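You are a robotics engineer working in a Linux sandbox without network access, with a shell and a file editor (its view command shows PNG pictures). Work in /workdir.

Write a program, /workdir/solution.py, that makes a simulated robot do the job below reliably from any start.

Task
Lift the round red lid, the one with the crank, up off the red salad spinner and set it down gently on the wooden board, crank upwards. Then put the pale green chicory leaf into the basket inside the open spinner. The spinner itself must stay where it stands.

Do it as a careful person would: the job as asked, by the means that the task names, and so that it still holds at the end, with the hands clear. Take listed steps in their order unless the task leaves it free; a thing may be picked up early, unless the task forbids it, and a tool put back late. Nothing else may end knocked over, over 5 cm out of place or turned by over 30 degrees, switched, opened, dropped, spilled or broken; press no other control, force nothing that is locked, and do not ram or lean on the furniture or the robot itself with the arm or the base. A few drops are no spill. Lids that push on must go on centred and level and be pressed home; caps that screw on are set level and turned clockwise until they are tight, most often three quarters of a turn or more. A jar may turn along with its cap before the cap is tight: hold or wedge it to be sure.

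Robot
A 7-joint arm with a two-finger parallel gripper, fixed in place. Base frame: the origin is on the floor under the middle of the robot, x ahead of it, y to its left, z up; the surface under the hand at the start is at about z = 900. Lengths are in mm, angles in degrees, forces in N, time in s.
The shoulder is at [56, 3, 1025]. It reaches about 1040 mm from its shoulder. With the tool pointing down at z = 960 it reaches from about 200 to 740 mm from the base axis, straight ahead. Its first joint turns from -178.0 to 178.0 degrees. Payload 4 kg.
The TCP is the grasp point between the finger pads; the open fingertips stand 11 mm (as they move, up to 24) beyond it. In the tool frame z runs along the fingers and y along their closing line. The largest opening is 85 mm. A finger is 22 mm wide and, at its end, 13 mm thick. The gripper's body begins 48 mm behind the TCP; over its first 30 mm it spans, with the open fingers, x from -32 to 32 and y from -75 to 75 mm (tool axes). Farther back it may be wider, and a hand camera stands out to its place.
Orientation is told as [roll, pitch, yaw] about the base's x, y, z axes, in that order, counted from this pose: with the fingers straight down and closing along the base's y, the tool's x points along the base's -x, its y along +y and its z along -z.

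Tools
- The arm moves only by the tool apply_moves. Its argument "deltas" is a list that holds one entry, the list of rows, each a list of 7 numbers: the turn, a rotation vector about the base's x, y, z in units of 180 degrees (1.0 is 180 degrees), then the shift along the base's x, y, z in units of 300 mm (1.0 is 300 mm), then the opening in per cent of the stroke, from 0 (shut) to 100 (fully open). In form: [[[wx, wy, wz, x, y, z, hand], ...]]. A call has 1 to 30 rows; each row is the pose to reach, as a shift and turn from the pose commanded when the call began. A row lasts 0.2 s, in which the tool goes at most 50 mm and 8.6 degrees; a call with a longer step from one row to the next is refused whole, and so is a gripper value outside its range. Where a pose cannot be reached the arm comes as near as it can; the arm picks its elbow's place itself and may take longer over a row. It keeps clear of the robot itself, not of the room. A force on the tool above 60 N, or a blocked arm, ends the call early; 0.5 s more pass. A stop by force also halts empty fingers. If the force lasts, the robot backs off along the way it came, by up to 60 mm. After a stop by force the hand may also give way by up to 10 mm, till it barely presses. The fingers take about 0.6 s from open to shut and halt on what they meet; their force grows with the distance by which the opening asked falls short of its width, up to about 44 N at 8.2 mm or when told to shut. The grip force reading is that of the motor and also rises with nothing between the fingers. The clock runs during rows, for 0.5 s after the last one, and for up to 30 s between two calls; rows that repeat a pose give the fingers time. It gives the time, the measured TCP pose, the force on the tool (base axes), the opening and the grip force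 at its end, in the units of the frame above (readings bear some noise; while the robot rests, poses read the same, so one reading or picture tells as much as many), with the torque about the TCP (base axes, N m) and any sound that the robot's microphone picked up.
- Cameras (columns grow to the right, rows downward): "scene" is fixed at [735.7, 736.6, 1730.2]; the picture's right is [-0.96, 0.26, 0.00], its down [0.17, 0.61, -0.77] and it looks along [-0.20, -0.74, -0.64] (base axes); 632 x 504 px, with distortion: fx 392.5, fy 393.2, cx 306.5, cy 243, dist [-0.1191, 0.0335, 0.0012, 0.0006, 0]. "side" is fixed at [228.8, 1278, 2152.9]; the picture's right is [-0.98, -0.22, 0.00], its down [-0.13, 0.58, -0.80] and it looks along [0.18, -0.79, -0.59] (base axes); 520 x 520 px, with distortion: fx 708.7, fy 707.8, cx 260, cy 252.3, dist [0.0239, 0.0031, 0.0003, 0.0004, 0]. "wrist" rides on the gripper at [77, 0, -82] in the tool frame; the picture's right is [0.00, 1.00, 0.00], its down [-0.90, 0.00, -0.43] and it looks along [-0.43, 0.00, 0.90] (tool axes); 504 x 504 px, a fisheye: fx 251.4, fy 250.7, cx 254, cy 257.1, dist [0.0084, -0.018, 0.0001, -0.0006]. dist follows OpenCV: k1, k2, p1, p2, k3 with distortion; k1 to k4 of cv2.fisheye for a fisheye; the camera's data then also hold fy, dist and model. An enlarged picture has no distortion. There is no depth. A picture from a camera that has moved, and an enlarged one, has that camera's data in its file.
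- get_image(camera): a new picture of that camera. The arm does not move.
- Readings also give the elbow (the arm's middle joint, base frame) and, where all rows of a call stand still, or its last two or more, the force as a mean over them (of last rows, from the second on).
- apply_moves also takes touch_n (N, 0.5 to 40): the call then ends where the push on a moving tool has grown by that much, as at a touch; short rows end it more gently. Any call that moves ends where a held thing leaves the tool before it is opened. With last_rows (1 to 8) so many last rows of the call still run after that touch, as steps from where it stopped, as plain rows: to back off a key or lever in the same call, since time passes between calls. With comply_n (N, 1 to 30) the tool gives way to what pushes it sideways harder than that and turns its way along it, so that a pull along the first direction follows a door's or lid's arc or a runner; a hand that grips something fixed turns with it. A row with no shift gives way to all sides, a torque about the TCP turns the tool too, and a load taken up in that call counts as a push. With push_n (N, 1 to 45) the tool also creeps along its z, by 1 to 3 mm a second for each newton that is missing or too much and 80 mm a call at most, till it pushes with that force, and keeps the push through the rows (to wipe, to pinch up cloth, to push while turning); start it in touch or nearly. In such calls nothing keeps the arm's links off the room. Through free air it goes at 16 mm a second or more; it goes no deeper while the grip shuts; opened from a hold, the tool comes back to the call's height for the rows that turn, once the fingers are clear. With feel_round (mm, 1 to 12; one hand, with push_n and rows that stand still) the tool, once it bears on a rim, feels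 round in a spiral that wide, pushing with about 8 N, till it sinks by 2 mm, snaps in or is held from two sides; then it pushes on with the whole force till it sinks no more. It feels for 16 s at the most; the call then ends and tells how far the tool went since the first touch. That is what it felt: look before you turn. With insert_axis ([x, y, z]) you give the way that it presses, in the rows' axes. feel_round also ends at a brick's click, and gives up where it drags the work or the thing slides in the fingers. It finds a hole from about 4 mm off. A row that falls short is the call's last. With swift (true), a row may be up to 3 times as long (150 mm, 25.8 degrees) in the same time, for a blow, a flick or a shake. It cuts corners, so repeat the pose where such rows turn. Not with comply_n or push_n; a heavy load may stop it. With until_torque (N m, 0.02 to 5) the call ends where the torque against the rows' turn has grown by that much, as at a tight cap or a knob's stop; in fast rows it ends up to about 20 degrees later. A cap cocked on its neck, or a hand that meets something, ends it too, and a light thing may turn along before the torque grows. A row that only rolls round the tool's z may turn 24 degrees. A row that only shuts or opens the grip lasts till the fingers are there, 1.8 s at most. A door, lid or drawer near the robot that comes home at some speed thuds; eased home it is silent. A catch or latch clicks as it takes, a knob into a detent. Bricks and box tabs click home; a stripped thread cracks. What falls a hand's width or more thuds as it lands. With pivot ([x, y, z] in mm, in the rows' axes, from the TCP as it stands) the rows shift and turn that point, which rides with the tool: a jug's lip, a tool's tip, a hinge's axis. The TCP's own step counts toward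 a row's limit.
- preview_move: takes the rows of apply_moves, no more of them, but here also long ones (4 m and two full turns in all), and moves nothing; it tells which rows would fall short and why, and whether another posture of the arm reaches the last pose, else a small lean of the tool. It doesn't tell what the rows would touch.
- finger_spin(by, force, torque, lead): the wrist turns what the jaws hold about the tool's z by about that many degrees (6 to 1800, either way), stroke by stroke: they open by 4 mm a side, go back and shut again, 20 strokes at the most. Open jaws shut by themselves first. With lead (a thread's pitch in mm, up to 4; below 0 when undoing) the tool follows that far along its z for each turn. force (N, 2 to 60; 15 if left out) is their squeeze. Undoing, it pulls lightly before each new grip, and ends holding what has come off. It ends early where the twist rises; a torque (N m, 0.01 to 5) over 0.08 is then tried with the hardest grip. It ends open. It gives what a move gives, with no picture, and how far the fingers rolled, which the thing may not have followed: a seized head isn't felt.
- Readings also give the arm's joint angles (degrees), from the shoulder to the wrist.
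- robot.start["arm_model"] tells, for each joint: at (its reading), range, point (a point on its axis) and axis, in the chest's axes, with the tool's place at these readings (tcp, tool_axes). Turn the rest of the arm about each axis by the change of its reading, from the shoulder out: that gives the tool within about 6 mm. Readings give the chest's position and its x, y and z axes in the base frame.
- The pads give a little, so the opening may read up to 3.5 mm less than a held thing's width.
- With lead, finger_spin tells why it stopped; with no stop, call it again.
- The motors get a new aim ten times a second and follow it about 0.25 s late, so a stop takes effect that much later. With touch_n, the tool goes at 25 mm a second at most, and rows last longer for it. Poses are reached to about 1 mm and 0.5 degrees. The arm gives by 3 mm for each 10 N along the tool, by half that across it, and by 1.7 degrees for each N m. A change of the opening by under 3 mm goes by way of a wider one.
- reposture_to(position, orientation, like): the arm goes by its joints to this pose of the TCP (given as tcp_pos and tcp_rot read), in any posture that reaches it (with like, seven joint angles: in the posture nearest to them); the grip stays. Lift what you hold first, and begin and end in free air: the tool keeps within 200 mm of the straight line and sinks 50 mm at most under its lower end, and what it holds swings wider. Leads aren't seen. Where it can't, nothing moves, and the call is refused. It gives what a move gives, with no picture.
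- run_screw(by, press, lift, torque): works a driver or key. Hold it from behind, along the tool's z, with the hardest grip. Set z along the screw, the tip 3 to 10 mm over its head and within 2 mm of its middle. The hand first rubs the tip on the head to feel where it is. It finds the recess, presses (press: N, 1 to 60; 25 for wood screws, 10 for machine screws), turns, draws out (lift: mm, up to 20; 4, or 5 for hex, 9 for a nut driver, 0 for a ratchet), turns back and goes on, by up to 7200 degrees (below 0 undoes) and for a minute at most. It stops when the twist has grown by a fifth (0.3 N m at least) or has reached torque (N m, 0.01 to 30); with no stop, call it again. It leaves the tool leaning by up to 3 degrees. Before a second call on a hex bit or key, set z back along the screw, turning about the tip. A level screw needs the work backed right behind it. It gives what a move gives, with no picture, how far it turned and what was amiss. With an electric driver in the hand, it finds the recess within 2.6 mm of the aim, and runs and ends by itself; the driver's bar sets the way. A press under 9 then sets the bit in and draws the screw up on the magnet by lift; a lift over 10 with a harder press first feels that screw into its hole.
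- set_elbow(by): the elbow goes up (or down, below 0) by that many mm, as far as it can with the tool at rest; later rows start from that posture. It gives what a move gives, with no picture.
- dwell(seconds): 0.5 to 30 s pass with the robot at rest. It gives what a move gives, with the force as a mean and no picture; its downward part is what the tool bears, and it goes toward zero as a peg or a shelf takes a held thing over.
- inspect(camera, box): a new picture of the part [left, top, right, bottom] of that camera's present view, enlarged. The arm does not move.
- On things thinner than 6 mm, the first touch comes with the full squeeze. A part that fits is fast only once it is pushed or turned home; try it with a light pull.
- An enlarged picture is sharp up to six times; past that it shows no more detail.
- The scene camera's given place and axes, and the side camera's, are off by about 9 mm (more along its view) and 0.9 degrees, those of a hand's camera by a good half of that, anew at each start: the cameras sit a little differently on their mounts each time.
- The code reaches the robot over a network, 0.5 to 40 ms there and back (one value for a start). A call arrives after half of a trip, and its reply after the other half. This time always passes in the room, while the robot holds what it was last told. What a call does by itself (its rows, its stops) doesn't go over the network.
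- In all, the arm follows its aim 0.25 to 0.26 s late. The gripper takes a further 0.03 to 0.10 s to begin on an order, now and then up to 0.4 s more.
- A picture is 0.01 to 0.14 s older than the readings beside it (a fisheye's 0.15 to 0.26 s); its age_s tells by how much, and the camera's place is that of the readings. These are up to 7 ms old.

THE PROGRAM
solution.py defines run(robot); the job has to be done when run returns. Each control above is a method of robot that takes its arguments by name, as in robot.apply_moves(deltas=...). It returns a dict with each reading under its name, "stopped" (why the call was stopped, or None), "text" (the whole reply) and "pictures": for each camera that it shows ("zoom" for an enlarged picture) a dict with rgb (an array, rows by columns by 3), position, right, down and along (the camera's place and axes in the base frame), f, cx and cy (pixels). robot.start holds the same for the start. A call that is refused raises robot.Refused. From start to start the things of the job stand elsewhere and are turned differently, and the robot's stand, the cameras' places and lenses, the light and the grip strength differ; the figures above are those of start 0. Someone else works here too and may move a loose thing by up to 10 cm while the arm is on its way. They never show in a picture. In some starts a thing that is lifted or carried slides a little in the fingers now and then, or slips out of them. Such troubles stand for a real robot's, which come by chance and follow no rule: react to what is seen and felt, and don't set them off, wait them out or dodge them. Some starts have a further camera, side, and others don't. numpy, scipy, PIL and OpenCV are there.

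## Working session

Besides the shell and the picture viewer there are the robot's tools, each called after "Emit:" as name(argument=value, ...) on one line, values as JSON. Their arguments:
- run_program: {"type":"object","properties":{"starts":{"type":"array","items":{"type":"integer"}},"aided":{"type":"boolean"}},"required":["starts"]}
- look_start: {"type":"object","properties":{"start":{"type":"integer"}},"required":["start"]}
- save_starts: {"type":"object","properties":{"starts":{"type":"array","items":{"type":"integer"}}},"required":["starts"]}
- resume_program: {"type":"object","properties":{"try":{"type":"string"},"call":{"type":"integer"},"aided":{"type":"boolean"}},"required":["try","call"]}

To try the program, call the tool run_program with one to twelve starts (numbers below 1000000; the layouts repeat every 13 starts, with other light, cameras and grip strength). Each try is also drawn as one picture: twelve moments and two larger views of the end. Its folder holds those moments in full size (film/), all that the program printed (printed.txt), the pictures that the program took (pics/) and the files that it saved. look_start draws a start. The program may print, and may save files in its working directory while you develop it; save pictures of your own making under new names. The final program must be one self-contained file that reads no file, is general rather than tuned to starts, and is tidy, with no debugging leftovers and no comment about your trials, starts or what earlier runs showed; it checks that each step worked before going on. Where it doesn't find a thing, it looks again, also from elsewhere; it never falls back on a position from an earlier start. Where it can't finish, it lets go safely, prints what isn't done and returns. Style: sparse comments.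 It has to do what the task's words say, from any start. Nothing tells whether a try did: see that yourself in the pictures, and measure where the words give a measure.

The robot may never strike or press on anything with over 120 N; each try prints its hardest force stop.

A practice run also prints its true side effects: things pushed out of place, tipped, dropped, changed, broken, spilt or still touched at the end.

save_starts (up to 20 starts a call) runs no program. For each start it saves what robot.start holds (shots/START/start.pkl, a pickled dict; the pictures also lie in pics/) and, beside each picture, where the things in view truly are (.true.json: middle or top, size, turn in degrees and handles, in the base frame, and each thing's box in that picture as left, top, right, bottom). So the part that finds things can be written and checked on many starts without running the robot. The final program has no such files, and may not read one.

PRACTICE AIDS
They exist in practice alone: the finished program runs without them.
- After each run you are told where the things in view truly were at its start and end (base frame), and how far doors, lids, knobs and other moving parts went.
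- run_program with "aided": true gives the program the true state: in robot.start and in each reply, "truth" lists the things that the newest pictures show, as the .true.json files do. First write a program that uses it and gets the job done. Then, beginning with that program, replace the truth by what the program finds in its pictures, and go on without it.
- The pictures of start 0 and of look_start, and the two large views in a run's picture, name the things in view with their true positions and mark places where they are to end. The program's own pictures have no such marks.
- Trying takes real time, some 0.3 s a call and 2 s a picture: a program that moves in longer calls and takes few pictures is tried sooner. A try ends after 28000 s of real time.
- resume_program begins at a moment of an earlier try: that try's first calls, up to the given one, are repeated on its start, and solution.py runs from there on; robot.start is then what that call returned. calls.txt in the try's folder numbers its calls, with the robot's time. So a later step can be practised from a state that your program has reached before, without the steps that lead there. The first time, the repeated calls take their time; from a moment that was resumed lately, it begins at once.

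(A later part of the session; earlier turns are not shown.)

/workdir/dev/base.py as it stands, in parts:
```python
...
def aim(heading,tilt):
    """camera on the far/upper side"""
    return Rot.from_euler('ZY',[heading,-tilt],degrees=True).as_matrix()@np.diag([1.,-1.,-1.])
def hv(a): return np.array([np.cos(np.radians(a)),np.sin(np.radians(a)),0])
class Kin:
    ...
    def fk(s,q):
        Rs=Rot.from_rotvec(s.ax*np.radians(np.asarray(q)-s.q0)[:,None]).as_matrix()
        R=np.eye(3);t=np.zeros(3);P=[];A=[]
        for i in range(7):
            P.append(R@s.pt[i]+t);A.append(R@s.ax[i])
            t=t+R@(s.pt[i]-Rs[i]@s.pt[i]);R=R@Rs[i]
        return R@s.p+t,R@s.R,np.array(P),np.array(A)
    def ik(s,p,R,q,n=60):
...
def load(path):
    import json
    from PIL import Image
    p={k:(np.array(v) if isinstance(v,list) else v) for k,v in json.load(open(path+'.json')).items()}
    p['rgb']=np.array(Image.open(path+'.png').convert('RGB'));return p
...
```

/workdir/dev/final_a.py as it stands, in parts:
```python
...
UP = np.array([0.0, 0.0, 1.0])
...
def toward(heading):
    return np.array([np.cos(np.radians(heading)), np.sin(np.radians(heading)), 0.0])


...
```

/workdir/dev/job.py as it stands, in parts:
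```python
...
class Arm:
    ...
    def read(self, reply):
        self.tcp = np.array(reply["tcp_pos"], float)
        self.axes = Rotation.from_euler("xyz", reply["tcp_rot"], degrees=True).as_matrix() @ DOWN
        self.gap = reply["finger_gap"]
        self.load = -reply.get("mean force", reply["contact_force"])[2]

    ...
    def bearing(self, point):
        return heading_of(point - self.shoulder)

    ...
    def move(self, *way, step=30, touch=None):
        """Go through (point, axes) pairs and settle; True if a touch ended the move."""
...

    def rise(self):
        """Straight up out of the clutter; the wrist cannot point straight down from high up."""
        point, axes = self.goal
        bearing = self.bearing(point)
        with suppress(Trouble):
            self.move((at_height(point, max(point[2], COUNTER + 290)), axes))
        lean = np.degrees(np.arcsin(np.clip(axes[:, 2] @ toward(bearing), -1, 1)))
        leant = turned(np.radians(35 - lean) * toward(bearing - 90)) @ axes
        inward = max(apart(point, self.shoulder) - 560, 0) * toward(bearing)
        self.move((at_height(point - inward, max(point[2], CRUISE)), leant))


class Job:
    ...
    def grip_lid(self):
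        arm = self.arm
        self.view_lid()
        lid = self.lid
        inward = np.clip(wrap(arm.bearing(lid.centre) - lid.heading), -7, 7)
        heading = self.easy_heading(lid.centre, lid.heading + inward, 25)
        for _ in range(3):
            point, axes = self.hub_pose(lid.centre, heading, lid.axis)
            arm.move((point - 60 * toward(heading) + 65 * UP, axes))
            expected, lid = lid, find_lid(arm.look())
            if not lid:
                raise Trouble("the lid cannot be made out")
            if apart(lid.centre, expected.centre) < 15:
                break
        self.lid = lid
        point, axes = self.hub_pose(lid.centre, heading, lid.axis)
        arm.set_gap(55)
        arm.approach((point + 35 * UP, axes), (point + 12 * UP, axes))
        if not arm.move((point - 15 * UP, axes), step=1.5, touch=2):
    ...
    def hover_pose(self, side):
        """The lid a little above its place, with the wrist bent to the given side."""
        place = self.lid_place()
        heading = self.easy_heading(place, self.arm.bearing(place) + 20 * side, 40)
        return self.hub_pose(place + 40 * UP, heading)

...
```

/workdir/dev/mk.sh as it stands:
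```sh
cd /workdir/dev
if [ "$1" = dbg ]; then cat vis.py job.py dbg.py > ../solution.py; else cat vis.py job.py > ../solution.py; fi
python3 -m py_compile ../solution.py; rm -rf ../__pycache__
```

```bash
cd /workdir; grep -v "get_image" runs/031_start20/log.txt | awk '{if($1+0>0)n=$1+0} n>=10&&n<=66' | sed -E 's/<(attempt|move_leaf|grip_leaf|run)//g; s/, /,/g; s/  +/ /g' | cut -c1-190
```

```text
12 view_lid<grip_lid 26.3 [616.4,-217.0,1370.5] Fz -0.04 gap 85.3 0.1 [-10,10,15,55,-5,65,3] 
 > find_lid [ 739.7 -262.3 1221.6] h18 s1.83 [-0.3 0.2] err [-0.3 1.7 -0.4]
14 grip_lid<move_lid 29.0 [672.0,-275.3,1302.2] Fz 0.33 gap 85.3 0.1 [-64,23,-27,78,-71,48,91] 
 > find_lid [ 739.2 -262.3 1222.6] h17 s1.36 [0.3 0.1] err [-0.8 1.7 0.6]
16 set_gap<grip_lid<move_lid 30.6 [672.0,-275.2,1302.3] Fz 0.0 gap 55.3 0.0 [-64,23,-26,78,-71,48,91] 
17 approach<grip_lid 35.1 [731.0,-264.3,1250.2] Fz 0.2 gap 55.3 0.0 [-57,30,-28,77,-72,39,96] rel [ 9. 0.3 -67.2] t0
18 grip_lid<move_lid 38.0 [729.7,-265.0,1237.1] Fz -0.3 gap 55.3 0.0 [-58,30,-29,79,-74,39,99] stopped in row 12: the force on the tool changed by as much rel [ 10.3 1. -54.1] t0
 > find_board [626.2 207.3 922. ] h44 s1.00 err [-5.8 6.3 0. ]
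20 set_gap<grip_lid<move_lid 39.7 [729.6,-263.7,1237.8] Fz 1.79 gap 33.4 43.5 [-58,30,-29,79,-74,38,99] rel [ 10.4 1.7 -54.8] t0
21 shift<grip_lid 41.4 [730.5,-265.2,1247.2] Fz -7.55 gap 33.4 43.4 [-57,30,-28,77,-72,39,96] rel [ 10.5 2.2 -55.2] t0
22 move_lid 43.4 [704.5,-127.0,1297.1] Fz 1.3 gap 0.0 35.1 [-54,19,-31,85,-74,42,93] stopped in row 8: the held thing left the tool; the commande 
23 let_go 44.4 [704.7,-131.3,1297.1] Fz 0.06 gap 0.0 35.1 [-54,19,-30,85,-74,41,92] 
24 shift<leave 45.9 [695.4,-133.8,1339.2] Fz 0.03 gap 0.0 34.5 [-54,17,-28,79,-68,45,83] 
25 rise<leave 47.1 [695.4,-133.8,1339.1] Fz -0.08 gap 0.0 34.2 [-54,17,-28,79,-68,45,83] 
26 rise<leave 48.6 [609.2,-117.7,1339.0] Fz -0.08 gap 0.0 34.7 [-49,11,-16,69,-47,69,49] 
27 set_gap<leave<let_go 50.3 [609.2,-117.8,1339.0] Fz -0.09 gap 85.2 0.1 [-49,11,-16,69,-47,69,49] 
28 view_lid<grip_lid 52.5 [618.4,-220.2,1370.8] Fz 0.24 gap 85.2 0.0 [-27,11,-8,54,4,65,-2] 
 > find_lid [ 738.7 -264.5 1221.4] h20 s1.83 [-0.2 0.2] err [-0.3 1.5 -0.6]
30 grip_lid<move_lid 55.1 [671.4,-285.5,1302.0] Fz 0.18 gap 85.2 0.0 [-78,30,-52,74,-52,41,82] 
 > find_lid [ 738.5 -264.2 1222.4] h19 s1.39 [0.3 0.1] err [-0.5 1.8 0.4]
32 set_gap<grip_lid<move_lid 56.9 [671.5,-285.2,1302.0] Fz 0.18 gap 54.9 0.1 [-78,30,-52,74,-52,41,82] 
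33 approach<grip_lid 61.4 [731.8,-270.5,1247.6] Fz -0.27 gap 54.9 0.1 [-69,37,-51,74,-50,32,85] rel [ 7.2 4.5 -64.6] t0
34 grip_lid<move_lid 64.0 [730.1,-270.5,1237.2] Fz 1.1 gap 54.9 0.1 [-70,38,-52,76,-51,30,87] stopped in row 11: the force on the tool changed by as much rel [ 8.9 4.5 -54.2] t0
 > find_board [626.2 207.2 922. ] h44 s1.00 err [-5.8 6.2 0. ]
36 set_gap<grip_lid<move_lid 65.7 [730.6,-268.2,1238.0] Fz 1.5 gap 33.6 43.8 [-70,38,-52,76,-51,31,87] rel [ 9.4 2.2 -55. ] t0
37 shift<grip_lid 67.5 [730.9,-268.9,1241.3] Fz -8.36 gap 33.6 43.6 [-69,37,-51,75,-50,32,84] rel [ 9.1 2.9 -55.3] t1
38 move_lid 73.0 [628.6,213.0,1056.3] Fz -7.99 gap 33.4 44.0 [-45,74,-95,123,-32,-37,100] rel [ 6.4 5. -57.3] t2
 > find_board [626.1 206.3 922. ] h44 s0.42 err [-5.9 5.3 0. ]
40 shift<move_lid 75.9 [623.5,212.7,1026.4] Fz -4.7 gap 33.4 43.4 [-44,79,-93,125,-25,-41,100] stopped in row 12: the arm was blocked (upper arm on somethi rel [ 7.5 5.3 -57.4] t1
41 let_go 77.0 [624.2,212.4,1027.6] Fz -6.1 gap 33.4 44.4 [-44,79,-93,125,-25,-41,100] rel [ 7.8 4.6 -57.6] t2
42 let_go 78.3 [624.8,212.2,1023.4] Fz -5.9 gap 33.4 43.8 [-44,80,-92,125,-24,-41,99] stopped in row 4: the force on the tool changed by as much a rel [ 8.2 6.8 -57.4] t1
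43 set_gap<leave<let_go 79.6 [624.8,212.1,1024.4] Fz -1.02 gap 53.4 0.0 [-44,79,-92,125,-24,-41,99] rel [ 7.2 6.9 -59.4] t0
44 shift<leave 81.1 [617.4,206.2,1066.2] Fz 0.35 gap 53.4 0.0 [-46,72,-95,125,-30,-38,98] 
45 rise<leave 83.0 [616.1,207.7,1192.9] Fz 0.53 gap 53.4 0.1 [-54,50,-99,114,-54,-20,101] 
46 rise<leave 86.3 [582.3,194.3,1322.9] Fz 0.31 gap 53.4 0.1 [-25,11,-39,65,-21,66,26] 
47 set_gap<leave<let_go 88.2 [582.3,194.4,1322.9] Fz -0.11 gap 85.2 0.0 [-25,11,-39,65,-21,66,26] 
48 view_lid<grip_lid 90.6 [506.6,172.3,1154.0] Fz 0.01 gap 85.2 0.1 [-29,-10,-41,113,-26,26,26] 
 > find_lid [ 630.9 219.4 1003.7] h51 s1.89 [-0.2 0.1] err [-1.1 0.4 -0.3]
50 grip_lid<move_lid 94.4 [579.6,170.7,1082.6] Fz 0.31 gap 85.2 0.0 [-5,20,3,129,-118,60,152] 
 > find_lid [ 630.9 219.6 1004.1] h50 s1.39 [-0. 0.2] err [-1.1 0.6 0.1]
52 set_gap<grip_lid<move_lid 96.4 [579.5,170.8,1082.6] Fz -0.08 gap 55.3 0.1 [-5,20,3,129,-118,60,152] 
53 approach<grip_lid 100.9 [623.5,211.9,1031.3] Fz 0.02 gap 55.3 0.0 [1,31,0,125,-129,60,161] rel [ 8.5 7.1 -66.3] t0
54 grip_lid<move_lid 103.8 [624.5,214.0,1019.6] Fz 1.2 gap 55.3 0.0 [1,33,1,125,-130,62,163] stopped in row 12: the force on the tool changed by as much rel [ 7.5 5. -54.6] t0
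 > find_board [624.7 207.4 922. ] h44 s0.47 err [-7.3 6.4 0. ]
56 set_gap<grip_lid<move_lid 105.5 [625.0,213.4,1020.5] Fz 2.1 gap 33.9 43.1 [1,32,1,125,-130,61,162] rel [ 7. 6.6 -55.5] t0
57 shift<grip_lid 107.3 [624.5,213.1,1036.4] Fz -5.81 gap 34.0 0.0 [1,30,1,124,-129,60,161] rel [ 7.5 7.9 -71.4] t0
58 move_lid 109.2 [623.7,211.0,1059.4] Fz -7.52 gap 33.6 43.9 [3,26,1,125,-132,55,158] rel [ 7.3 8. -70.4] t1
 > find_board [627.5 204.6 922. ] h43 s0.47 err [-4.5 3.6 0. ]
60 shift<move_lid 111.7 [622.9,212.3,1035.3] Fz -4.6 gap 33.6 43.4 [4,30,2,127,-135,60,163] stopped in row 9: the force on the tool changed by as much a rel [ 8.1 7.7 -70.3] t0
61 shift<bear_down 112.8 [623.4,211.1,1035.5] Fz -1.95 gap 33.6 44.1 [4,29,2,127,-135,60,163] rel [ 8.6 6.9 -70.5] t0
62 shift<bear_down 113.9 [623.4,211.1,1035.5] Fz 2.36 gap 33.6 44.0 [4,30,2,127,-135,60,163] rel [ 8.6 6.9 -70.5] t0
63 set_gap<leave<move_lid 116.1 [623.4,211.1,1035.5] Fz -0.39 gap 53.4 0.1 [4,29,2,127,-135,60,163] rel [ 8.6 6.9 -70.5] t0
64 shift<leave 117.6 [615.2,204.6,1075.3] Fz -0.01 gap 53.4 0.0 [3,22,2,126,-130,54,155] 
65 rise<leave 119.3 [615.4,205.4,1188.9] Fz 0.24 gap 53.4 0.0 [2,10,0,116,-112,42,128] 
66 rise<leave 122.1 [587.7,195.9,1318.2] Fz 0.67 gap 53.4 0.0 [14,9,14,65,-36,72,32] 
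```

View /workdir/runs/031_start20/film.png

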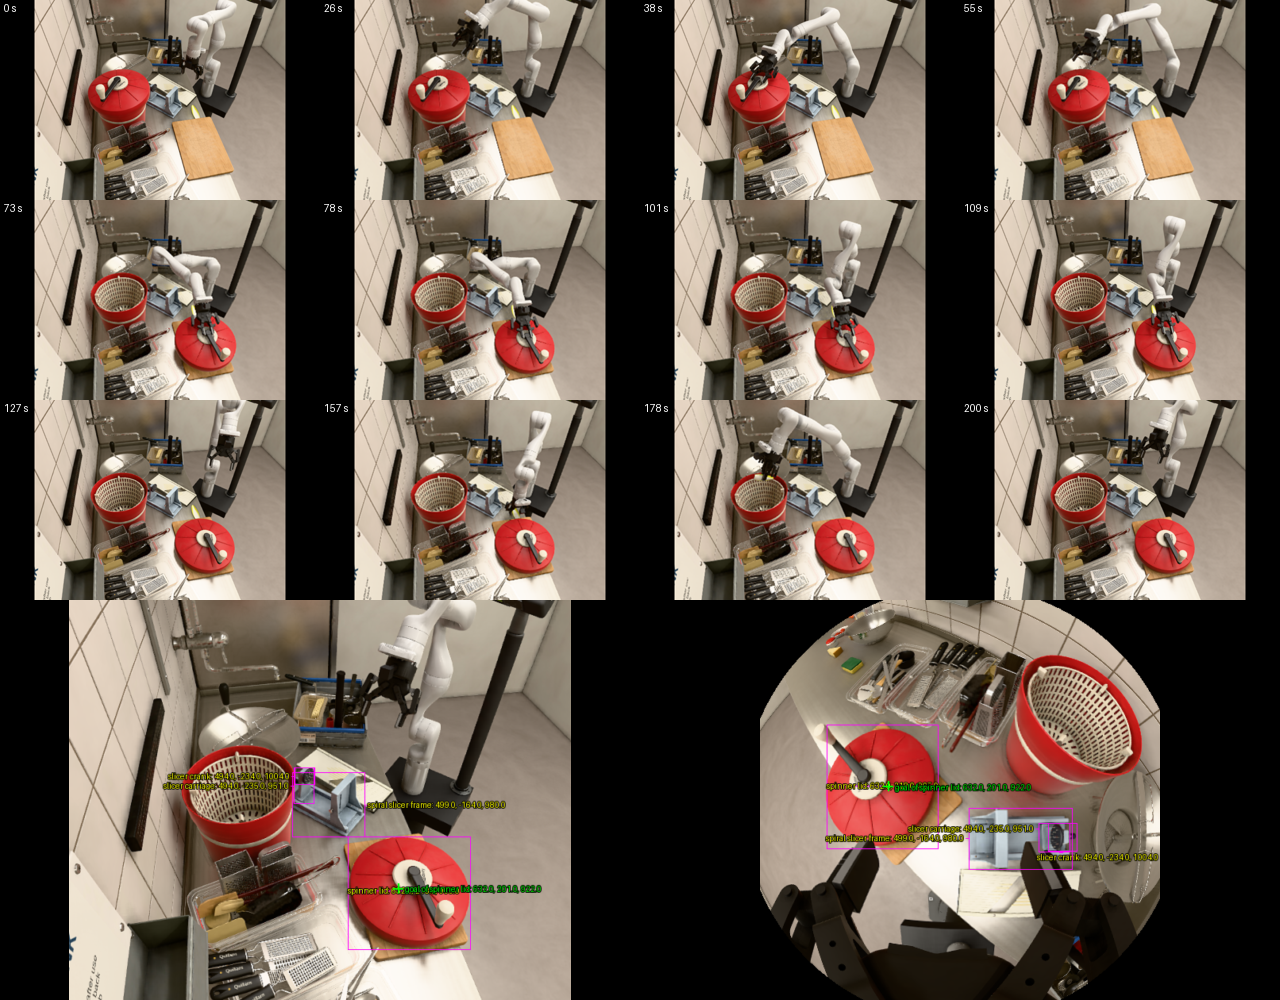

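```bash
cd /workdir; for r in runs/027_start* runs/029_start* runs/031_start*; do echo "$r $(grep -E '^[0-9]+ (shift<grip_lid|move_lid|shift<move_lid)' $r/log.txt | sed -E 's/^[0-9]+ ([a-z_<]+).*(\[-?[0-9]+(,-?[0-9]+){6}\]).*/\2/' | tr '\n' ' ')"; done; python3 - <<'E'
import pickle
s=pickle.load(open('/workdir/shots/0/start.pkl','rb'))
print([k for k in s]); print(s['arm_model'])
E
```

```text
runs/027_start10 [-59,29,-20,77,-76,49,98] [-14,23,-16,131,-133,52,165] [-12,30,-13,134,-137,60,174] 
runs/027_start3 [-60,40,-39,64,-52,38,82] [-47,74,-94,121,-32,-36,100] [-47,77,-93,121,-28,-38,100] 
runs/027_start8 [-58,28,-18,78,-77,49,99] [-14,24,-14,131,-133,54,165] [-10,31,-10,134,-137,63,173] 
runs/027_start9 [-56,30,-26,76,-73,42,96] [-54,22,-27,79,-72,45,90] [-66,34,-44,76,-59,33,90] [-15,28,-23,125,-136,48,168] [-5,32,-9,126,-137,58,169] 
runs/029_start12 [-58,30,-28,78,-73,40,97] [-55,21,-29,81,-71,43,90] [-70,35,-51,78,-55,29,88] [-44,73,-94,123,-30,-38,97] [-44,78,-93,124,-26,-40,98] 
runs/029_start13 [-60,39,-38,65,-55,36,84] [-47,74,-94,120,-32,-36,101] [-46,81,-92,122,-25,-39,101] 
runs/029_start14 [-58,29,-19,76,-75,50,97] [-16,24,-17,132,-133,54,166] [-11,31,-11,134,-136,62,174] 
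runs/029_start15 [-58,30,-29,78,-73,38,97] [-12,28,-19,124,-135,48,165] [-4,33,-9,126,-138,59,170] 
runs/029_start16 [-59,40,-38,63,-52,38,82] [-47,74,-94,120,-32,-36,100] [-46,80,-92,122,-25,-39,100] 
runs/029_start17 [-58,28,-18,78,-77,49,98] [-54,14,-21,88,-78,52,95] [-74,35,-48,76,-56,38,89] [-22,25,-26,132,-136,50,171] [-12,30,-13,133,-137,60,173] 
runs/029_start18 [-58,30,-29,77,-72,38,96] [-11,27,-16,124,-134,49,164] [-4,33,-8,127,-138,59,170] 
runs/029_start3 [-59,39,-37,64,-53,38,83] [-47,75,-95,121,-32,-37,101] [-47,80,-93,122,-26,-39,101] 
runs/031_start20 [-57,30,-28,77,-72,39,96] [-54,19,-31,85,-74,42,93] [-69,37,-51,75,-50,32,84] [-45,74,-95,123,-32,-37,100] [-44,79,-93,125,-25,-41,100] [1,30,1,124,-129,60,161] [3,26,1,125,-132,55,158] [4,30,2,127,-135,60,163] 
runs/031_start25 [-58,30,-29,77,-72,39,96] [-10,27,-17,124,-134,49,164] [-6,32,-12,126,-137,56,169] 
runs/031_start28 [-57,30,-27,77,-73,41,97] [-8,27,-15,124,-134,50,163] [-4,33,-9,126,-137,58,170] 
runs/031_start29 [-59,38,-36,65,-55,37,84] [-47,75,-94,120,-32,-36,101] [-47,78,-93,121,-29,-38,101] 
['stopped', 'text', 'time_s', 'tcp_pos', 'tcp_rot', 'contact_force', 'moment', 'finger_gap', 'finger_force', 'joint angles', 'elbow', 'chest position', 'chest axes', 'pictures', 'arm_model']
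{'at': [-127.24, -35.89, -64.54, 89.86, -33.21, 104.67, -121.7], 'range': [[-175.0, 175.0], [-126.0, 126.0], [-175.0, 175.0], [2.0, 145.0], [-175.0, 175.0], [-117.0, 117.0], [-175.0, 175.0]], 'point': [[60.0, 0.0, -128.4], [55.7, 3.3, 0.0], [125.3, 105.3, 170.4], [204.9, 205.5, 337.5], [316.0, 36.2, 387.1], [370.1, -50.9, 414.0], [370.4, -50.9, 246.5]], 'axis': [[0.0, 0.0, 1.0], [0.7961, -0.6052, 0.0], [-0.3548, -0.4667, -0.8101], [0.7849, 0.3221, -0.5293], [-0.5089, 0.8225, -0.254], [0.8503, 0.5263, 0.0006], [-0.0009, 0.0004, 1.0]], 'slides': [False, False, False, False, False, False, False], 'tcp': [370.5, -50.9, 104.5], 'tool_axes': [[-1.0, -0.001, -0.0009], [-0.001, 1.0, -0.0004], [0.0009, -0.0004, -1.0]]}
```

```bash
cd /workdir; cat > dev/sim_elbow.py <<'E'
import pickle,sys
exec(open('/workdir/dev/base.py').read())
st=pickle.load(open('/workdir/shots/0/start.pkl','rb'));K=Kin(st)
def follow(q,way,n=12,W=np.ones(7)):
    q=np.array(q,float);out=[]
    p,R,_,_=K.fk(q)
    for p1,R1 in way:
        w=Rot.from_matrix(R1@R.T).as_rotvec()
        for s in np.arange(1,n+1)/n:
            q,e=K.ik(p+(p1-p)*s,Rot.from_rotvec(w*s).as_matrix()@R,q)
            out.append(np.r_[q,K.fk(q)[2][3],e])
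        p,R=p1,R1
    return np.array(out)
def up(q):
    p,R,_,_=K.fk(q);q=np.array(q,float)
    for _ in range(400):
        pp,RR,P,A=K.fk(q);J=np.vstack([np.cross(A,pp-P).T,300*A.T]);nl=np.linalg.svd(J)[2][-1]
        d=(K.fk(q+nl*.5)[2][3][2]-P[3][2])
        if abs(d)<.02:break
        q,_=K.ik(p,R,q+nl*np.sign(d)*.5)
    return q
sh=np.array([60,0,1025.])
def carry(q,place,bend=20,mid=None):
    p,R,_,_=K.fk(q);b=np.degrees(np.arctan2(place[1],place[0]-60));h=b+bend
    Rt=aim(h,77);pt=np.array([place[0],place[1],1059.])-9*hv(h)
    return follow(q,[(np.r_[p[:2],1300],R),(np.r_[pt[:2],1300],Rt),(pt,Rt),(pt-[0,0,40],Rt)])
if __name__=='__main__':
    for name,q,place in (('A',[-59,39,-37,64,-53,38,83],(667,185)),('B',[-58,29,-19,76,-75,50,97],(597,183)),('C',[-58,30,-29,78,-73,38,97],(633,219)),('C2',[-70,35,-51,78,-55,29,88],(633,219))):
        for q0 in (q,up(q)):
            for bend in (20,30,40):
                o=carry(q0,place,bend)
                print(name,np.round(q0).astype(int).tolist(),bend,'->',o[23,:7].round().astype(int).tolist(),o[-1,:7].round().astype(int).tolist(),'elbow',o[-1,7:10].round().astype(int).tolist(),'min|J6| %.0f maxJ4 %.0f maxJ7 %.0f e %.1f'%(abs(o[:,5]).min(),o[:,3].max(),o[:,6].max(),o[:,-1].max()))
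E
python3 dev/sim_elbow.py
```

```text
A [-59, 39, -37, 64, -53, 38, 83] 20 -> [-48, 15, -60, 95, -72, 23, 90] [-13, 35, -17, 122, -139, 52, 172] elbow [292, -60, 1370] min|J6| 14 maxJ4 122 maxJ7 172 e 0.3
A [-59, 39, -37, 64, -53, 38, 83] 30 -> [-47, 21, -57, 89, -64, 35, 89] [-36, 45, -44, 114, -119, 37, 172] elbow [297, -179, 1323] min|J6| 18 maxJ4 114 maxJ7 172 e 0.3
A [-59, 39, -37, 64, -53, 38, 83] 40 -> [-43, 27, -54, 80, -57, 47, 87] [-47, 61, -65, 105, -77, 19, 146] elbow [302, -274, 1234] min|J6| 19 maxJ4 105 maxJ7 146 e 0.1
A [-41, 34, 0, 65, -80, 52, 92] 20 -> [-15, 8, -17, 96, -84, 34, 95] [-9, 34, -11, 122, -138, 55, 169] elbow [292, -42, 1373] min|J6| 33 maxJ4 122 maxJ7 169 e 0.0
A [-41, 34, 0, 65, -80, 52, 92] 30 -> [-18, 13, -15, 89, -80, 48, 95] [-17, 37, -16, 115, -117, 54, 159] elbow [301, -81, 1360] min|J6| 46 maxJ4 115 maxJ7 159 e 0.0
A [-41, 34, 0, 65, -80, 52, 92] 40 -> [-20, 20, -15, 81, -76, 61, 94] [-22, 41, -18, 106, -98, 56, 148] elbow [315, -108, 1342] min|J6| 52 maxJ4 106 maxJ7 148 e 0.0
B [-58, 29, -19, 76, -75, 50, 97] 20 -> [-41, 0, -38, 104, -87, 41, 97] [-9, 30, -9, 134, -136, 62, 172] elbow [267, -40, 1389] min|J6| 38 maxJ4 134 maxJ7 172 e 0.3
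B [-58, 29, -19, 76, -75, 50, 97] 30 -> [-42, 6, -37, 99, -80, 52, 97] [-32, 37, -32, 126, -118, 50, 171] elbow [268, -139, 1363] min|J6| 46 maxJ4 126 maxJ7 171 e 0.0
B [-58, 29, -19, 76, -75, 50, 97] 40 -> [-41, 14, -36, 91, -73, 61, 97] [-37, 41, -35, 117, -95, 49, 156] elbow [275, -170, 1344] min|J6| 49 maxJ4 117 maxJ7 156 e 0.0
B [-47, 28, 0, 77, -84, 57, 99] 20 -> [-23, -1, -20, 105, -87, 41, 97] [-9, 30, -9, 134, -136, 62, 172] elbow [267, -40, 1389] min|J6| 40 maxJ4 134 maxJ7 172 e 0.3
B [-47, 28, 0, 77, -84, 57, 99] 30 -> [-25, 5, -18, 99, -82, 54, 98] [-21, 34, -17, 126, -116, 58, 165] elbow [273, -89, 1377] min|J6| 52 maxJ4 126 maxJ7 165 e 0.0
B [-47, 28, 0, 77, -84, 57, 99] 40 -> [-26, 12, -17, 91, -78, 66, 98] [-25, 37, -18, 117, -98, 60, 155] elbow [285, -112, 1362] min|J6| 57 maxJ4 117 maxJ7 155 e 0.0
C [-58, 30, -29, 78, -73, 38, 97] 20 -> [-39, 8, -47, 98, -81, 31, 95] [-9, 33, -15, 126, -138, 55, 172] elbow [287, -41, 1377] min|J6| 28 maxJ4 126 maxJ7 172 e 0.3
C [-58, 30, -29, 78, -73, 38, 97] 30 -> [-39, 14, -45, 92, -74, 42, 94] [-31, 42, -39, 118, -119, 42, 171] elbow [296, -149, 1339] min|J6| 35 maxJ4 118 maxJ7 171 e 0.1
C [-58, 30, -29, 78, -73, 38, 97] 40 -> [-37, 21, -44, 84, -66, 53, 92] [-37, 49, -46, 109, -91, 38, 153] elbow [305, -194, 1306] min|J6| 38 maxJ4 109 maxJ7 153 e 0.1
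C [-41, 27, 0, 79, -87, 49, 100] 20 -> [-15, 5, -19, 99, -85, 36, 96] [-8, 33, -13, 126, -138, 56, 171] elbow [286, -35, 1378] min|J6| 35 maxJ4 126 maxJ7 171 e 0.0
C [-41, 27, 0, 79, -87, 49, 100] 30 -> [-17, 11, -17, 93, -81, 50, 96] [-15, 36, -16, 119, -117, 55, 161] elbow [297, -71, 1365] min|J6| 48 maxJ4 119 maxJ7 161 e 0.0
C [-41, 27, 0, 79, -87, 49, 100] 40 -> [-19, 17, -16, 84, -76, 62, 96] [-20, 40, -18, 110, -98, 57, 150] elbow [311, -95, 1349] min|J6| 50 maxJ4 110 maxJ7 150 e 0.0
C2 [-70, 35, -51, 78, -55, 29, 88] 20 -> [-56, 15, -72, 98, -71, 22, 90] [-9, 33, -15, 126, -138, 55, 172] elbow [287, -41, 1377] min|J6| 8 maxJ4 126 maxJ7 172 e 0.3
C2 [-70, 35, -51, 78, -55, 29, 88] 30 -> [-52, 21, -68, 92, -61, 33, 88] [-48, 86, -96, 118, -47, -25, 129] elbow [333, -318, 1063] min|J6| 0 maxJ4 118 maxJ7 134 e 0.3
C2 [-70, 35, -51, 78, -55, 29, 88] 40 -> [-47, 28, -64, 83, -53, 44, 85] [-48, 68, -76, 109, -62, 9, 137] elbow [310, -297, 1186] min|J6| 9 maxJ4 109 maxJ7 137 e 0.1
C2 [-42, 26, 0, 79, -86, 50, 99] 20 -> [-15, 5, -19, 99, -85, 35, 96] [-8, 33, -14, 126, -138, 56, 171] elbow [287, -37, 1378] min|J6| 35 maxJ4 126 maxJ7 171 e 0.0
C2 [-42, 26, 0, 79, -86, 50, 99] 30 -> [-18, 11, -18, 93, -81, 50, 96] [-16, 36, -17, 119, -117, 55, 162] elbow [297, -73, 1365] min|J6| 48 maxJ4 119 maxJ7 162 e 0.0
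C2 [-42, 26, 0, 79, -86, 50, 99] 40 -> [-20, 17, -17, 84, -76, 62, 95] [-20, 40, -19, 110, -98, 57, 150] elbow [311, -98, 1348] min|J6| 50 maxJ4 110 maxJ7 150 e 0.0
```

```bash
cd /workdir; cat > dev/elb.py <<'E'
import sys,re,glob,collections
sys.path.insert(0,'/workdir/dev')
from sim_elbow import *
res=collections.defaultdict(list)
for g in sys.argv[1:]:
  for f in sorted(glob.glob(f'/workdir/runs/{g}/log.txt')):
    for l in open(f):
        m=re.match(r'(\d+) (\S+) .*?(\[-?\d+(,-?\d+){6}\])',l)
        if m:
            q=eval(m[3]);e=K.fk(q)[2][3]
            res[m[2].replace('<attempt','').replace('<run','')].append((round(e[2]),q,f.split('/')[-2],m[1]))
for k,v in res.items():
    if 'set_gap' in k: continue
    Q=np.array([x[1] for x in v])
    print(k[:34].ljust(34),len(v),min(v),'maxabs',abs(Q).max(0).tolist())
E
python3 dev/elb.py '029_*' '031_*'
python3 - <<'E'
p='/workdir/dev/job.py';s=open(p).read()
def rep(a,b):
    global s
    assert s.count(a)==1,(s.count(a),a)
    s=s.replace(a,b)
rep('''    def rise(self):''','''    def raise_elbow(self):
        self.read(self.robot.set_elbow(by=250))

    def rise(self):''')
rep('''            arm.move((point - 60 * toward(heading) + 65 * UP, axes))
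''','''            arm.move((point - 60 * toward(heading) + 65 * UP, axes))
            arm.raise_elbow()
''')
rep("self.arm.bearing(place) + 20 * side","self.arm.bearing(place) + 30 * side")
open(p,'w').write(s)
E
sh dev/mk.sh dbg
```

```text
rise<survey                        24 (1377, [110, -34, 63, 81, 33, 113, 143], '029_start12', '2') maxabs [126, 34, 159, 81, 48, 113, 174]
overlook<survey                    24 (1443, [-4, -6, -3, 71, -1, 80, 1], '029_start13', '4') maxabs [4, 6, 4, 72, 1, 80, 1]
view_lid<grip_lid                  16 (1425, [-14, 18, 15, 46, -9, 67, 4], '029_start16', '12') maxabs [32, 18, 41, 113, 26, 67, 26]
grip_lid<move_lid                  32 (1350, [-60, 40, -39, 65, -53, 37, 84], '029_start16', '18') maxabs [82, 40, 52, 129, 130, 62, 163]
approach<grip_lid                  16 (1350, [-60, 40, -38, 64, -54, 38, 84], '029_start3', '17') maxabs [74, 40, 51, 125, 129, 60, 161]
shift<grip_lid                     16 (1350, [-59, 40, -38, 63, -52, 38, 82], '029_start16', '21') maxabs [74, 40, 51, 124, 129, 60, 161]
move_lid                           16 (1140, [-47, 75, -95, 121, -32, -37, 101], '029_start3', '22') maxabs [55, 75, 95, 132, 136, 55, 171]
let_go                             7 (1104, [-44, 80, -92, 125, -24, -41, 99], '031_start20', '42') maxabs [55, 80, 93, 125, 78, 57, 100]
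shift<leave                        16 (1147, [-48, 74, -95, 121, -32, -37, 100], '029_start13', '28') maxabs [54, 74, 95, 133, 133, 57, 165]
rise<leave                         34 (1295, [-55, 51, -97, 110, -56, -19, 103], '029_start13', '29') maxabs [55, 51, 99, 122, 112, 102, 131]
shift<move_lid                     13 (1097, [-46, 81, -92, 122, -25, -39, 101], '029_start13', '24') maxabs [47, 81, 93, 134, 138, 62, 174]
shift<bear_down                    24 (1097, [-46, 81, -92, 122, -25, -40, 101], '029_start13', '26') maxabs [47, 81, 93, 134, 138, 62, 174]
overlook<search<lid_on_board       12 (1443, [14, -6, -4, 71, -1, 80, 1], '029_start14', '32') maxabs [20, 6, 4, 72, 1, 80, 1]
overlook<search                    25 (1443, [4, -6, 0, 71, 0, 80, 0], '031_start29', '37') maxabs [20, 6, 4, 72, 1, 80, 1]
overlook<search<reach_for_leaf     13 (1443, [4, -6, 0, 71, 0, 80, 0], '031_start29', '36') maxabs [12, 6, 4, 72, 1, 80, 1]
reach_for_leaf<grip_leaf           13 (1431, [5, 15, 1, 60, 0, 104, 40], '031_start29', '39') maxabs [15, 15, 6, 73, 2, 104, 152]
approach<enter                     39 (1418, [4, 21, 0, 102, 0, 57, 40], '031_start29', '45') maxabs [15, 21, 6, 114, 1, 89, 152]
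straddle_leaf<grip_leaf            13 (1415, [4, 22, -1, 104, 0, 54, 40], '031_start29', '46') maxabs [13, 22, 4, 116, 2, 54, 150]
pinch_leaf<grip_leaf               41 (1415, [4, 22, -1, 103, 0, 55, 40], '031_start29', '51') maxabs [14, 22, 4, 117, 2, 55, 151]
grip_leaf<move_leaf                13 (1418, [4, 21, -1, 102, 0, 57, 40], '029_start16', '58') maxabs [13, 21, 4, 114, 1, 58, 150]
retreat<leave                      1 (1439, [9, 10, -2, 67, 0, 102, 34], '029_start12', '79') maxabs [9, 10, 2, 67, 0, 102, 34]
carry_leaf<move_leaf               12 (1323, [-22, 45, -6, 8, 6, 100, 0], '029_start12', '106') maxabs [25, 45, 17, 20, 15, 100, 3]
move_leaf                          24 (1190, [-22, 67, -5, 11, 4, 97, 0], '029_start12', '110') maxabs [25, 67, 16, 21, 14, 100, 3]
approach<move_leaf                 12 (1210, [-22, 64, -6, 12, 4, 97, 0], '029_start12', '109') maxabs [25, 64, 16, 21, 14, 97, 3]
retreat<move_leaf                  12 (1322, [-22, 45, 10, 12, -10, 89, 1], '031_start29', '66') maxabs [25, 45, 15, 20, 13, 98, 2]
leaf_in_basket<move_leaf           12 (1322, [-22, 45, 10, 12, -10, 89, 1], '031_start29', '68') maxabs [25, 45, 15, 20, 13, 98, 2]
overlook                           24 (1443, [-1, -6, 0, 71, -1, 80, 1], '029_start12', '117') maxabs [2, 6, 2, 72, 1, 80, 1]
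```

Emit:
run_program(starts=[29,20,21], aided=true)

```text
start 29: the program ran to its end; ended at 139 s after 70 calls; force stops 0; side effects: none; picture: runs/032_start29/film.png
truly, at the start (base frame, mm): spinner lid middle [776.0, -299.0, 1183.0], turned -141.0 degrees; board top [668.0, 166.0, 922.0], turned -135.0 degrees; chicory leaf middle [466.0, 28.0, 907.0], turned -135.0 degrees; flat slicer frame middle [378.0, -204.0, 917.0], turned -94.0 degrees; spiral slicer frame middle [534.0, -200.0, 980.0], turned -90.0 degrees; slicer crank middle [529.0, -269.0, 1004.0], turned to 0.0 degrees (shut 0.0, open 360.0); slicer carriage middle [529.0, -271.0, 951.0], slid to 0.0 (shut 0.0, open 95.0); left stacking bar middle [249.0, -354.0, 988.0], turned to -0.0 degrees (shut 0.0, open 175.0); black tamper middle [198.0, -346.0, 1055.0], turned -135.0 degrees; narrow plating ring middle [167.0, -290.0, 929.0], turned -135.0 degrees; shallow pull-out bin middle [480.0, -76.0, 748.0], slid to 0.0 (shut 0.0, open 220.0); wooden board middle [668.0, 166.0, 911.0], turned -135.0 degrees; steel pudding mould middle [116.0, -331.0, 935.0], turned -135.0 degrees; piping nozzle middle [116.0, -331.0, 929.0], turned -135.0 degrees; red nozzle case middle [184.0, -393.0, 943.0], turned -135.0 degrees; deep pull-out bin middle [569.0, 12.0, 736.0], slid to 0.0 (shut 0.0, open 220.0)
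truly, at the end (base frame, mm): spinner lid middle [668.0, 184.0, 965.0], turned -99.0 degrees; board top [668.0, 166.0, 922.0], turned -135.0 degrees; chicory leaf middle [764.0, -307.0, 931.0], turned 162.0 degrees; slicer crank middle [529.0, -269.0, 1004.0], turned to 0.0 degrees (shut 0.0, open 360.0); spiral slicer frame middle [534.0, -200.0, 980.0], turned -90.0 degrees
truly, parts that move: slicer crank turns from 0 (shut) to 360 (open) degrees: 0 at the start, 0 to 0 on the way, 0 at the end; slicer carriage slides from 0 (shut) to 95 (open) mm: 0 at the start, 0 to 0 on the way, 0 at the end; left stacking bar turns from 0 (shut) to 175 (open) degrees: -0 at the start, -0 to -0 on the way, -0 at the end; shallow pull-out bin slides from 0 (shut) to 220 (open) mm: 0 at the start, 0 to 0 on the way, 0 at the end; deep pull-out bin slides from 0 (shut) to 220 (open) mm: 0 at the start, 0 to 0 on the way, 0 at the end; spinner crank turns from 0 (shut) to 360 (open) degrees: -0 at the start, -0.1 to 2 on the way, 1.4 at the end; mill crank turns from 0 (shut) to 360 (open) degrees: -0 at the start, -0 to -0 on the way, -0 at the end; short tweezers leg turns from 0 (shut) to 6 (open) degrees: -0 at the start, -0 to -0 on the way, -0 at the end
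Done.

start 20: the program ran to its end; ended at 142 s after 73 calls; force stops 0; side effects: none; picture: runs/032_start20/film.png
truly, at the start (base frame, mm): spinner lid middle [740.0, -264.0, 1183.0], turned -141.0 degrees; board top [632.0, 201.0, 922.0], turned -135.0 degrees; chicory leaf middle [431.0, 63.0, 907.0], turned -135.0 degrees; flat slicer frame middle [343.0, -168.0, 917.0], turned -94.0 degrees; spiral slicer frame middle [499.0, -164.0, 980.0], turned -90.0 degrees; slicer crank middle [494.0, -234.0, 1004.0], turned to 0.0 degrees (shut 0.0, open 360.0); slicer carriage middle [494.0, -235.0, 951.0], slid to 0.0 (shut 0.0, open 95.0); left stacking bar middle [214.0, -319.0, 988.0], turned to -0.0 degrees (shut 0.0, open 175.0); black tamper middle [162.0, -311.0, 1055.0], turned -135.0 degrees; narrow plating ring middle [132.0, -255.0, 929.0], turned -135.0 degrees; shallow pull-out bin middle [444.0, -41.0, 748.0], slid to 0.0 (shut 0.0, open 220.0); wooden board middle [632.0, 201.0, 911.0], turned -135.0 degrees; deep pull-out bin middle [534.0, 48.0, 736.0], slid to 0.0 (shut 0.0, open 220.0); red nozzle case middle [149.0, -357.0, 943.0], turned -135.0 degrees; steel pudding mould middle [81.0, -296.0, 935.0], turned -135.0 degrees; piping nozzle middle [81.0, -296.0, 929.0], turned -135.0 degrees
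truly, at the end (base frame, mm): spinner lid middle [632.0, 220.0, 965.0], turned -99.0 degrees; board top [632.0, 201.0, 922.0], turned -135.0 degrees; chicory leaf middle [710.0, -267.0, 931.0], turned 165.0 degrees; slicer crank middle [494.0, -234.0, 1004.0], turned to 0.0 degrees (shut 0.0, open 360.0); spiral slicer frame middle [499.0, -164.0, 980.0], turned -90.0 degrees; slicer carriage middle [494.0, -235.0, 951.0], slid to 0.0 (shut 0.0, open 95.0)
truly, parts that move: slicer crank turns from 0 (shut) to 360 (open) degrees: 0 at the start, 0 to 0 on the way, 0 at the end; slicer carriage slides from 0 (shut) to 95 (open) mm: 0 at the start, 0 to 0 on the way, 0 at the end; left stacking bar turns from 0 (shut) to 175 (open) degrees: -0 at the start, -0 to -0 on the way, -0 at the end; shallow pull-out bin slides from 0 (shut) to 220 (open) mm: 0 at the start, 0 to 0 on the way, 0 at the end; deep pull-out bin slides from 0 (shut) to 220 (open) mm: 0 at the start, 0 to 0 on the way, 0 at the end; spinner crank turns from 0 (shut) to 360 (open) degrees: -0 at the start, -1.4 to 0.1 on the way, -1.3 at the end; mill crank turns from 0 (shut) to 360 (open) degrees: -0 at the start, -0 to -0 on the way, -0 at the end; short tweezers leg turns from 0 (shut) to 6 (open) degrees: -0 at the start, -0 to -0 on the way, -0 at the end
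Done.

start 21: the program ran to its end; ended at 142 s after 71 calls; force stops 0; side effects: none; picture: runs/032_start21/film.png
truly, at the start (base frame, mm): spinner lid middle [705.0, -299.0, 1183.0], turned -141.0 degrees; board top [597.0, 166.0, 922.0], turned -135.0 degrees; chicory leaf middle [395.0, 28.0, 907.0], turned -135.0 degrees; spiral slicer frame middle [463.0, -200.0, 980.0], turned -90.0 degrees; slicer crank middle [458.0, -269.0, 1004.0], turned to 0.0 degrees (shut 0.0, open 360.0); slicer carriage middle [458.0, -271.0, 951.0], slid to 0.0 (shut 0.0, open 95.0); flat slicer frame middle [307.0, -204.0, 917.0], turned -94.0 degrees; handled box grater middle [785.0, -117.0, 1003.0], turned 153.0 degrees; salad spinner middle [706.0, -298.0, 1031.0], turned -135.0 degrees; wooden board middle [597.0, 166.0, 911.0], turned -135.0 degrees; worn spatula middle [830.0, -105.0, 995.0], turned -28.0 degrees; spinner crank middle [799.0, -269.0, 1263.0], turned to -0.0 degrees (shut 0.0, open 360.0); black scoop middle [798.0, -56.0, 980.0], turned -24.0 degrees; shallow pull-out bin middle [409.0, -76.0, 748.0], slid to 0.0 (shut 0.0, open 220.0); deep pull-out bin middle [498.0, 12.0, 736.0], slid to 0.0 (shut 0.0, open 220.0); cream spatula middle [863.0, -115.0, 961.0], turned -26.0 degrees
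truly, at the end (base frame, mm): spinner lid middle [598.0, 185.0, 965.0], turned -104.0 degrees; board top [597.0, 166.0, 922.0], turned -135.0 degrees; chicory leaf middle [694.0, -287.0, 931.0], turned 153.0 degrees; slicer crank middle [458.0, -269.0, 1004.0], turned to 0.0 degrees (shut 0.0, open 360.0); spinner crank middle [652.0, 267.0, 1045.0], turned to 1.5 degrees (shut 0.0, open 360.0); spiral slicer frame middle [463.0, -200.0, 980.0], turned -90.0 degrees
truly, parts that move: slicer crank turns from 0 (shut) to 360 (open) degrees: 0 at the start, 0 to 0 on the way, 0 at the end; slicer carriage slides from 0 (shut) to 95 (open) mm: 0 at the start, 0 to 0 on the way, 0 at the end; spinner crank turns from 0 (shut) to 360 (open) degrees: -0 at the start, -0 to 1.5 on the way, 1.5 at the end; shallow pull-out bin slides from 0 (shut) to 220 (open) mm: 0 at the start, 0 to 0 on the way, 0 at the end; deep pull-out bin slides from 0 (shut) to 220 (open) mm: 0 at the start, 0 to 0 on the way, 0 at the end; mill crank turns from 0 (shut) to 360 (open) degrees: -0 at the start, -0 to -0 on the way, -0 at the end; short tweezers leg turns from 0 (shut) to 6 (open) degrees: -0 at the start, -0 to -0 on the way, -0 at the end; utensil drawer slides from 0 (shut) to 380 (open) mm: 0 at the start, 0 to 0 on the way, 0 at the end
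Done.
```

```bash
cd /workdir; for s in 29 20 21; do grep -v "get_image" runs/032_start$s/log.txt | awk '{if($1+0>0)n=$1+0} n>=14&&n<=30' | grep -v "set_gap\|find_board" | sed -E 's/<(attempt|move_leaf|grip_leaf|run)//g; s/, /,/g; s/  +/ /g; s/stopped in row.*as much/T/' | cut -c1-150; echo; done; python3 dev/elb.py '032_*' | head -12
```

```text
14 grip_lid<move_lid 27.2 [706.8,-311.5,1301.4] Fz 0.13 gap 85.0 0.1 [-67,32,-39,67,-54,43,80] 
15 raise_elbow<grip_lid<move_lid 28.9 [706.6,-311.3,1301.5] Fz 0.7 gap 85.0 0.1 [-53,28,-11,67,-73,53,87] 
 > find_lid [ 775. -298.5 1222.2] h17 s1.44 [ 0. -0.] err [-1. 0.5 0.2]
18 approach<grip_lid 35.0 [765.7,-300.2,1249.3] Fz 0.0 gap 55.2 0.1 [-48,34,-13,66,-75,46,92] rel [ 10.3 1.2 -66.3] t0
19 grip_lid<move_lid 37.9 [765.6,-300.0,1237.1] Fz 0.4 gap 55.2 0.1 [-48,35,-14,68,-76,45,95] T rel [ 10.4 1. -54.1] t0
22 shift<grip_lid 42.0 [765.5,-301.0,1248.6] Fz -7.55 gap 33.8 30.6 [-48,35,-13,66,-74,46,92] rel [ 10.5 2. -54.6] t0
23 move_lid 47.0 [659.5,177.1,1057.4] Fz -7.71 gap 32.7 30.7 [-26,35,-28,114,-113,45,156] rel [ 2.5 2.9 -61.4] t7
25 shift<move_lid 49.8 [660.6,176.5,1027.4] Fz -3.7 gap 32.7 30.6 [-25,38,-26,115,-116,48,161] T rel [ 7.4 8.5 -62.4] t0
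26 shift<bear_down 50.9 [660.4,176.4,1027.5] Fz -0.49 gap 32.7 31.3 [-25,38,-26,115,-116,48,161] rel [ 7.6 7.6 -62.5] t0
28 shift<leave 55.4 [654.1,169.5,1067.4] Fz 0.31 gap 53.4 0.1 [-27,33,-27,114,-111,46,152] 
29 rise<leave 57.3 [653.6,168.8,1189.0] Fz 0.48 gap 53.4 0.1 [-30,20,-29,104,-94,44,122] 
30 rise<leave 59.5 [598.8,153.3,1318.7] Fz 0.67 gap 53.4 0.0 [-14,9,-7,74,-51,68,53] 

14 grip_lid<move_lid 27.8 [672.9,-277.0,1301.5] Fz 0.33 gap 85.3 0.1 [-64,23,-27,78,-70,48,90] 
15 raise_elbow<grip_lid<move_lid 29.4 [672.9,-276.6,1301.6] Fz 0.0 gap 85.3 0.1 [-50,21,-6,78,-79,55,93] 
 > find_lid [ 739.5 -263.6 1222.5] h17 s1.36 [0.2 0.1] err [-0.5 0.4 0.5]
18 approach<grip_lid 35.4 [731.7,-266.3,1250.1] Fz 0.09 gap 55.0 0.1 [-45,28,-8,77,-81,48,98] rel [ 8.3 2.3 -67.1] t0
19 grip_lid<move_lid 38.1 [730.4,-265.9,1237.3] Fz 1.9 gap 55.0 0.0 [-46,28,-8,79,-83,47,101] T rel [ 9.6 1.9 -54.3] t0
22 shift<grip_lid 41.3 [731.0,-266.7,1246.9] Fz -7.4 gap 33.5 43.3 [-46,28,-7,77,-81,48,98] rel [ 10. 1.7 -54.9] t0
23 move_lid 46.3 [624.0,210.3,1057.0] Fz -8.12 gap 33.5 43.9 [-21,32,-23,118,-114,50,156] rel [ 7. 8.7 -55. ] t0
25 shift<move_lid 49.5 [625.2,211.6,1020.0] Fz -4.4 gap 33.5 44.2 [-20,37,-22,119,-117,52,164] T rel [ 6.8 8.4 -55. ] t0
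26 shift<bear_down 50.6 [625.3,211.6,1020.0] Fz -1.87 gap 33.5 43.7 [-20,37,-22,119,-117,52,164] rel [ 6.7 8.4 -55. ] t0
27 shift<bear_down 51.7 [625.6,211.9,1020.0] Fz 1.59 gap 33.5 43.3 [-20,37,-22,119,-117,52,164] rel [ 6.4 8.1 -55. ] t0
29 shift<leave 55.4 [620.5,203.7,1059.9] Fz 0.15 gap 53.6 0.0 [-22,31,-23,118,-112,50,155] 
30 rise<leave 57.3 [619.4,203.2,1188.9] Fz 0.25 gap 53.6 0.0 [-24,17,-24,108,-95,48,123] 

14 grip_lid<move_lid 27.9 [638.1,-311.3,1300.4] Fz 0.19 gap 85.4 0.0 [-64,23,-16,77,-74,58,93] 
15 raise_elbow<grip_lid<move_lid 28.8 [638.0,-311.5,1300.4] Fz 1.0 gap 85.4 0.1 [-64,23,-16,77,-74,58,92] 
 > find_lid [ 705.1 -297.8 1222.5] h18 s1.42 [-0. -0.4] err [0.1 1.2 0.5]
18 approach<grip_lid 34.9 [695.7,-299.8,1249.5] Fz 0.13 gap 55.2 0.1 [-58,28,-18,78,-77,49,98] rel [ 9.3 0.8 -66.5] t0
19 grip_lid<move_lid 37.8 [696.0,-299.7,1237.1] Fz 1.7 gap 55.2 0.2 [-58,29,-18,79,-78,48,101] T rel [ 9. 0.7 -54.1] t0
22 shift<grip_lid 41.3 [696.5,-300.4,1248.7] Fz -7.28 gap 33.4 33.8 [-57,28,-18,78,-76,49,97] rel [ 9.5 2.4 -55.7] t0
23 move_lid 47.0 [589.1,178.8,1059.8] Fz -7.44 gap 33.4 34.1 [-31,29,-30,124,-113,50,159] rel [ 5.9 7.2 -54.8] t1
25 shift<move_lid 50.3 [591.7,178.0,1019.8] Fz -3.6 gap 33.4 33.6 [-29,36,-28,126,-117,53,169] T rel [ 6.3 8. -54.8] t0
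26 shift<bear_down 51.4 [591.1,177.6,1019.7] Fz -2.03 gap 33.4 33.7 [-29,36,-28,126,-117,53,169] rel [ 6.9 7.4 -54.7] t0
27 shift<bear_down 52.5 [591.1,177.6,1019.7] Fz 2.23 gap 33.4 34.0 [-29,36,-28,126,-117,53,169] rel [ 6.9 7.4 -54.7] t0
29 shift<leave 56.4 [586.1,169.1,1058.9] Fz -0.17 gap 53.8 0.0 [-32,29,-29,125,-112,51,158] 
30 rise<leave 59.1 [586.4,171.2,1188.1] Fz -0.08 gap 53.8 0.1 [-36,13,-32,114,-95,50,124] 

rise<survey                        6 (1422, [7, 19, 29, 58, -10, 105, -162], '032_start21', '2') maxabs [18, 19, 29, 81, 10, 105, 174]
overlook<survey                    6 (1443, [4, -6, 4, 72, 0, 80, 0], '032_start29', '4') maxabs [5, 6, 4, 72, 1, 80, 1]
view_lid<grip_lid                  3 (1427, [-15, 17, 13, 47, -7, 66, 3], '032_start29', '12') maxabs [15, 17, 20, 60, 7, 66, 3]
grip_lid<move_lid                  6 (1371, [-48, 35, -14, 68, -76, 45, 95], '032_start29', '19') maxabs [67, 35, 39, 79, 83, 58, 101]
raise_elbow<grip_lid<move_lid      3 (1397, [-53, 28, -11, 67, -73, 53, 87], '032_start29', '15') maxabs [64, 28, 16, 78, 79, 58, 93]
approach<grip_lid                  3 (1375, [-48, 34, -13, 66, -75, 46, 92], '032_start29', '18') maxabs [58, 34, 18, 78, 81, 49, 98]
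shift<grip_lid                     3 (1370, [-48, 35, -13, 66, -74, 46, 92], '032_start29', '22') maxabs [57, 35, 18, 78, 81, 49, 98]
move_lid                           3 (1371, [-26, 35, -28, 114, -113, 45, 156], '032_start29', '23') maxabs [31, 35, 30, 124, 114, 50, 159]
shift<move_lid                     3 (1358, [-25, 38, -26, 115, -116, 48, 161], '032_start29', '25') maxabs [29, 38, 28, 126, 117, 53, 169]
shift<bear_down                    5 (1358, [-25, 38, -26, 115, -116, 48, 161], '032_start29', '26') maxabs [29, 38, 28, 126, 117, 53, 169]
shift<leave                        3 (1379, [-27, 33, -27, 114, -111, 46, 152], '032_start29', '28') maxabs [32, 33, 29, 125, 112, 51, 158]
rise<leave                         6 (1421, [-30, 20, -29, 104, -94, 44, 122], '032_start29', '29') maxabs [36, 20, 32, 114, 95, 69, 124]
```

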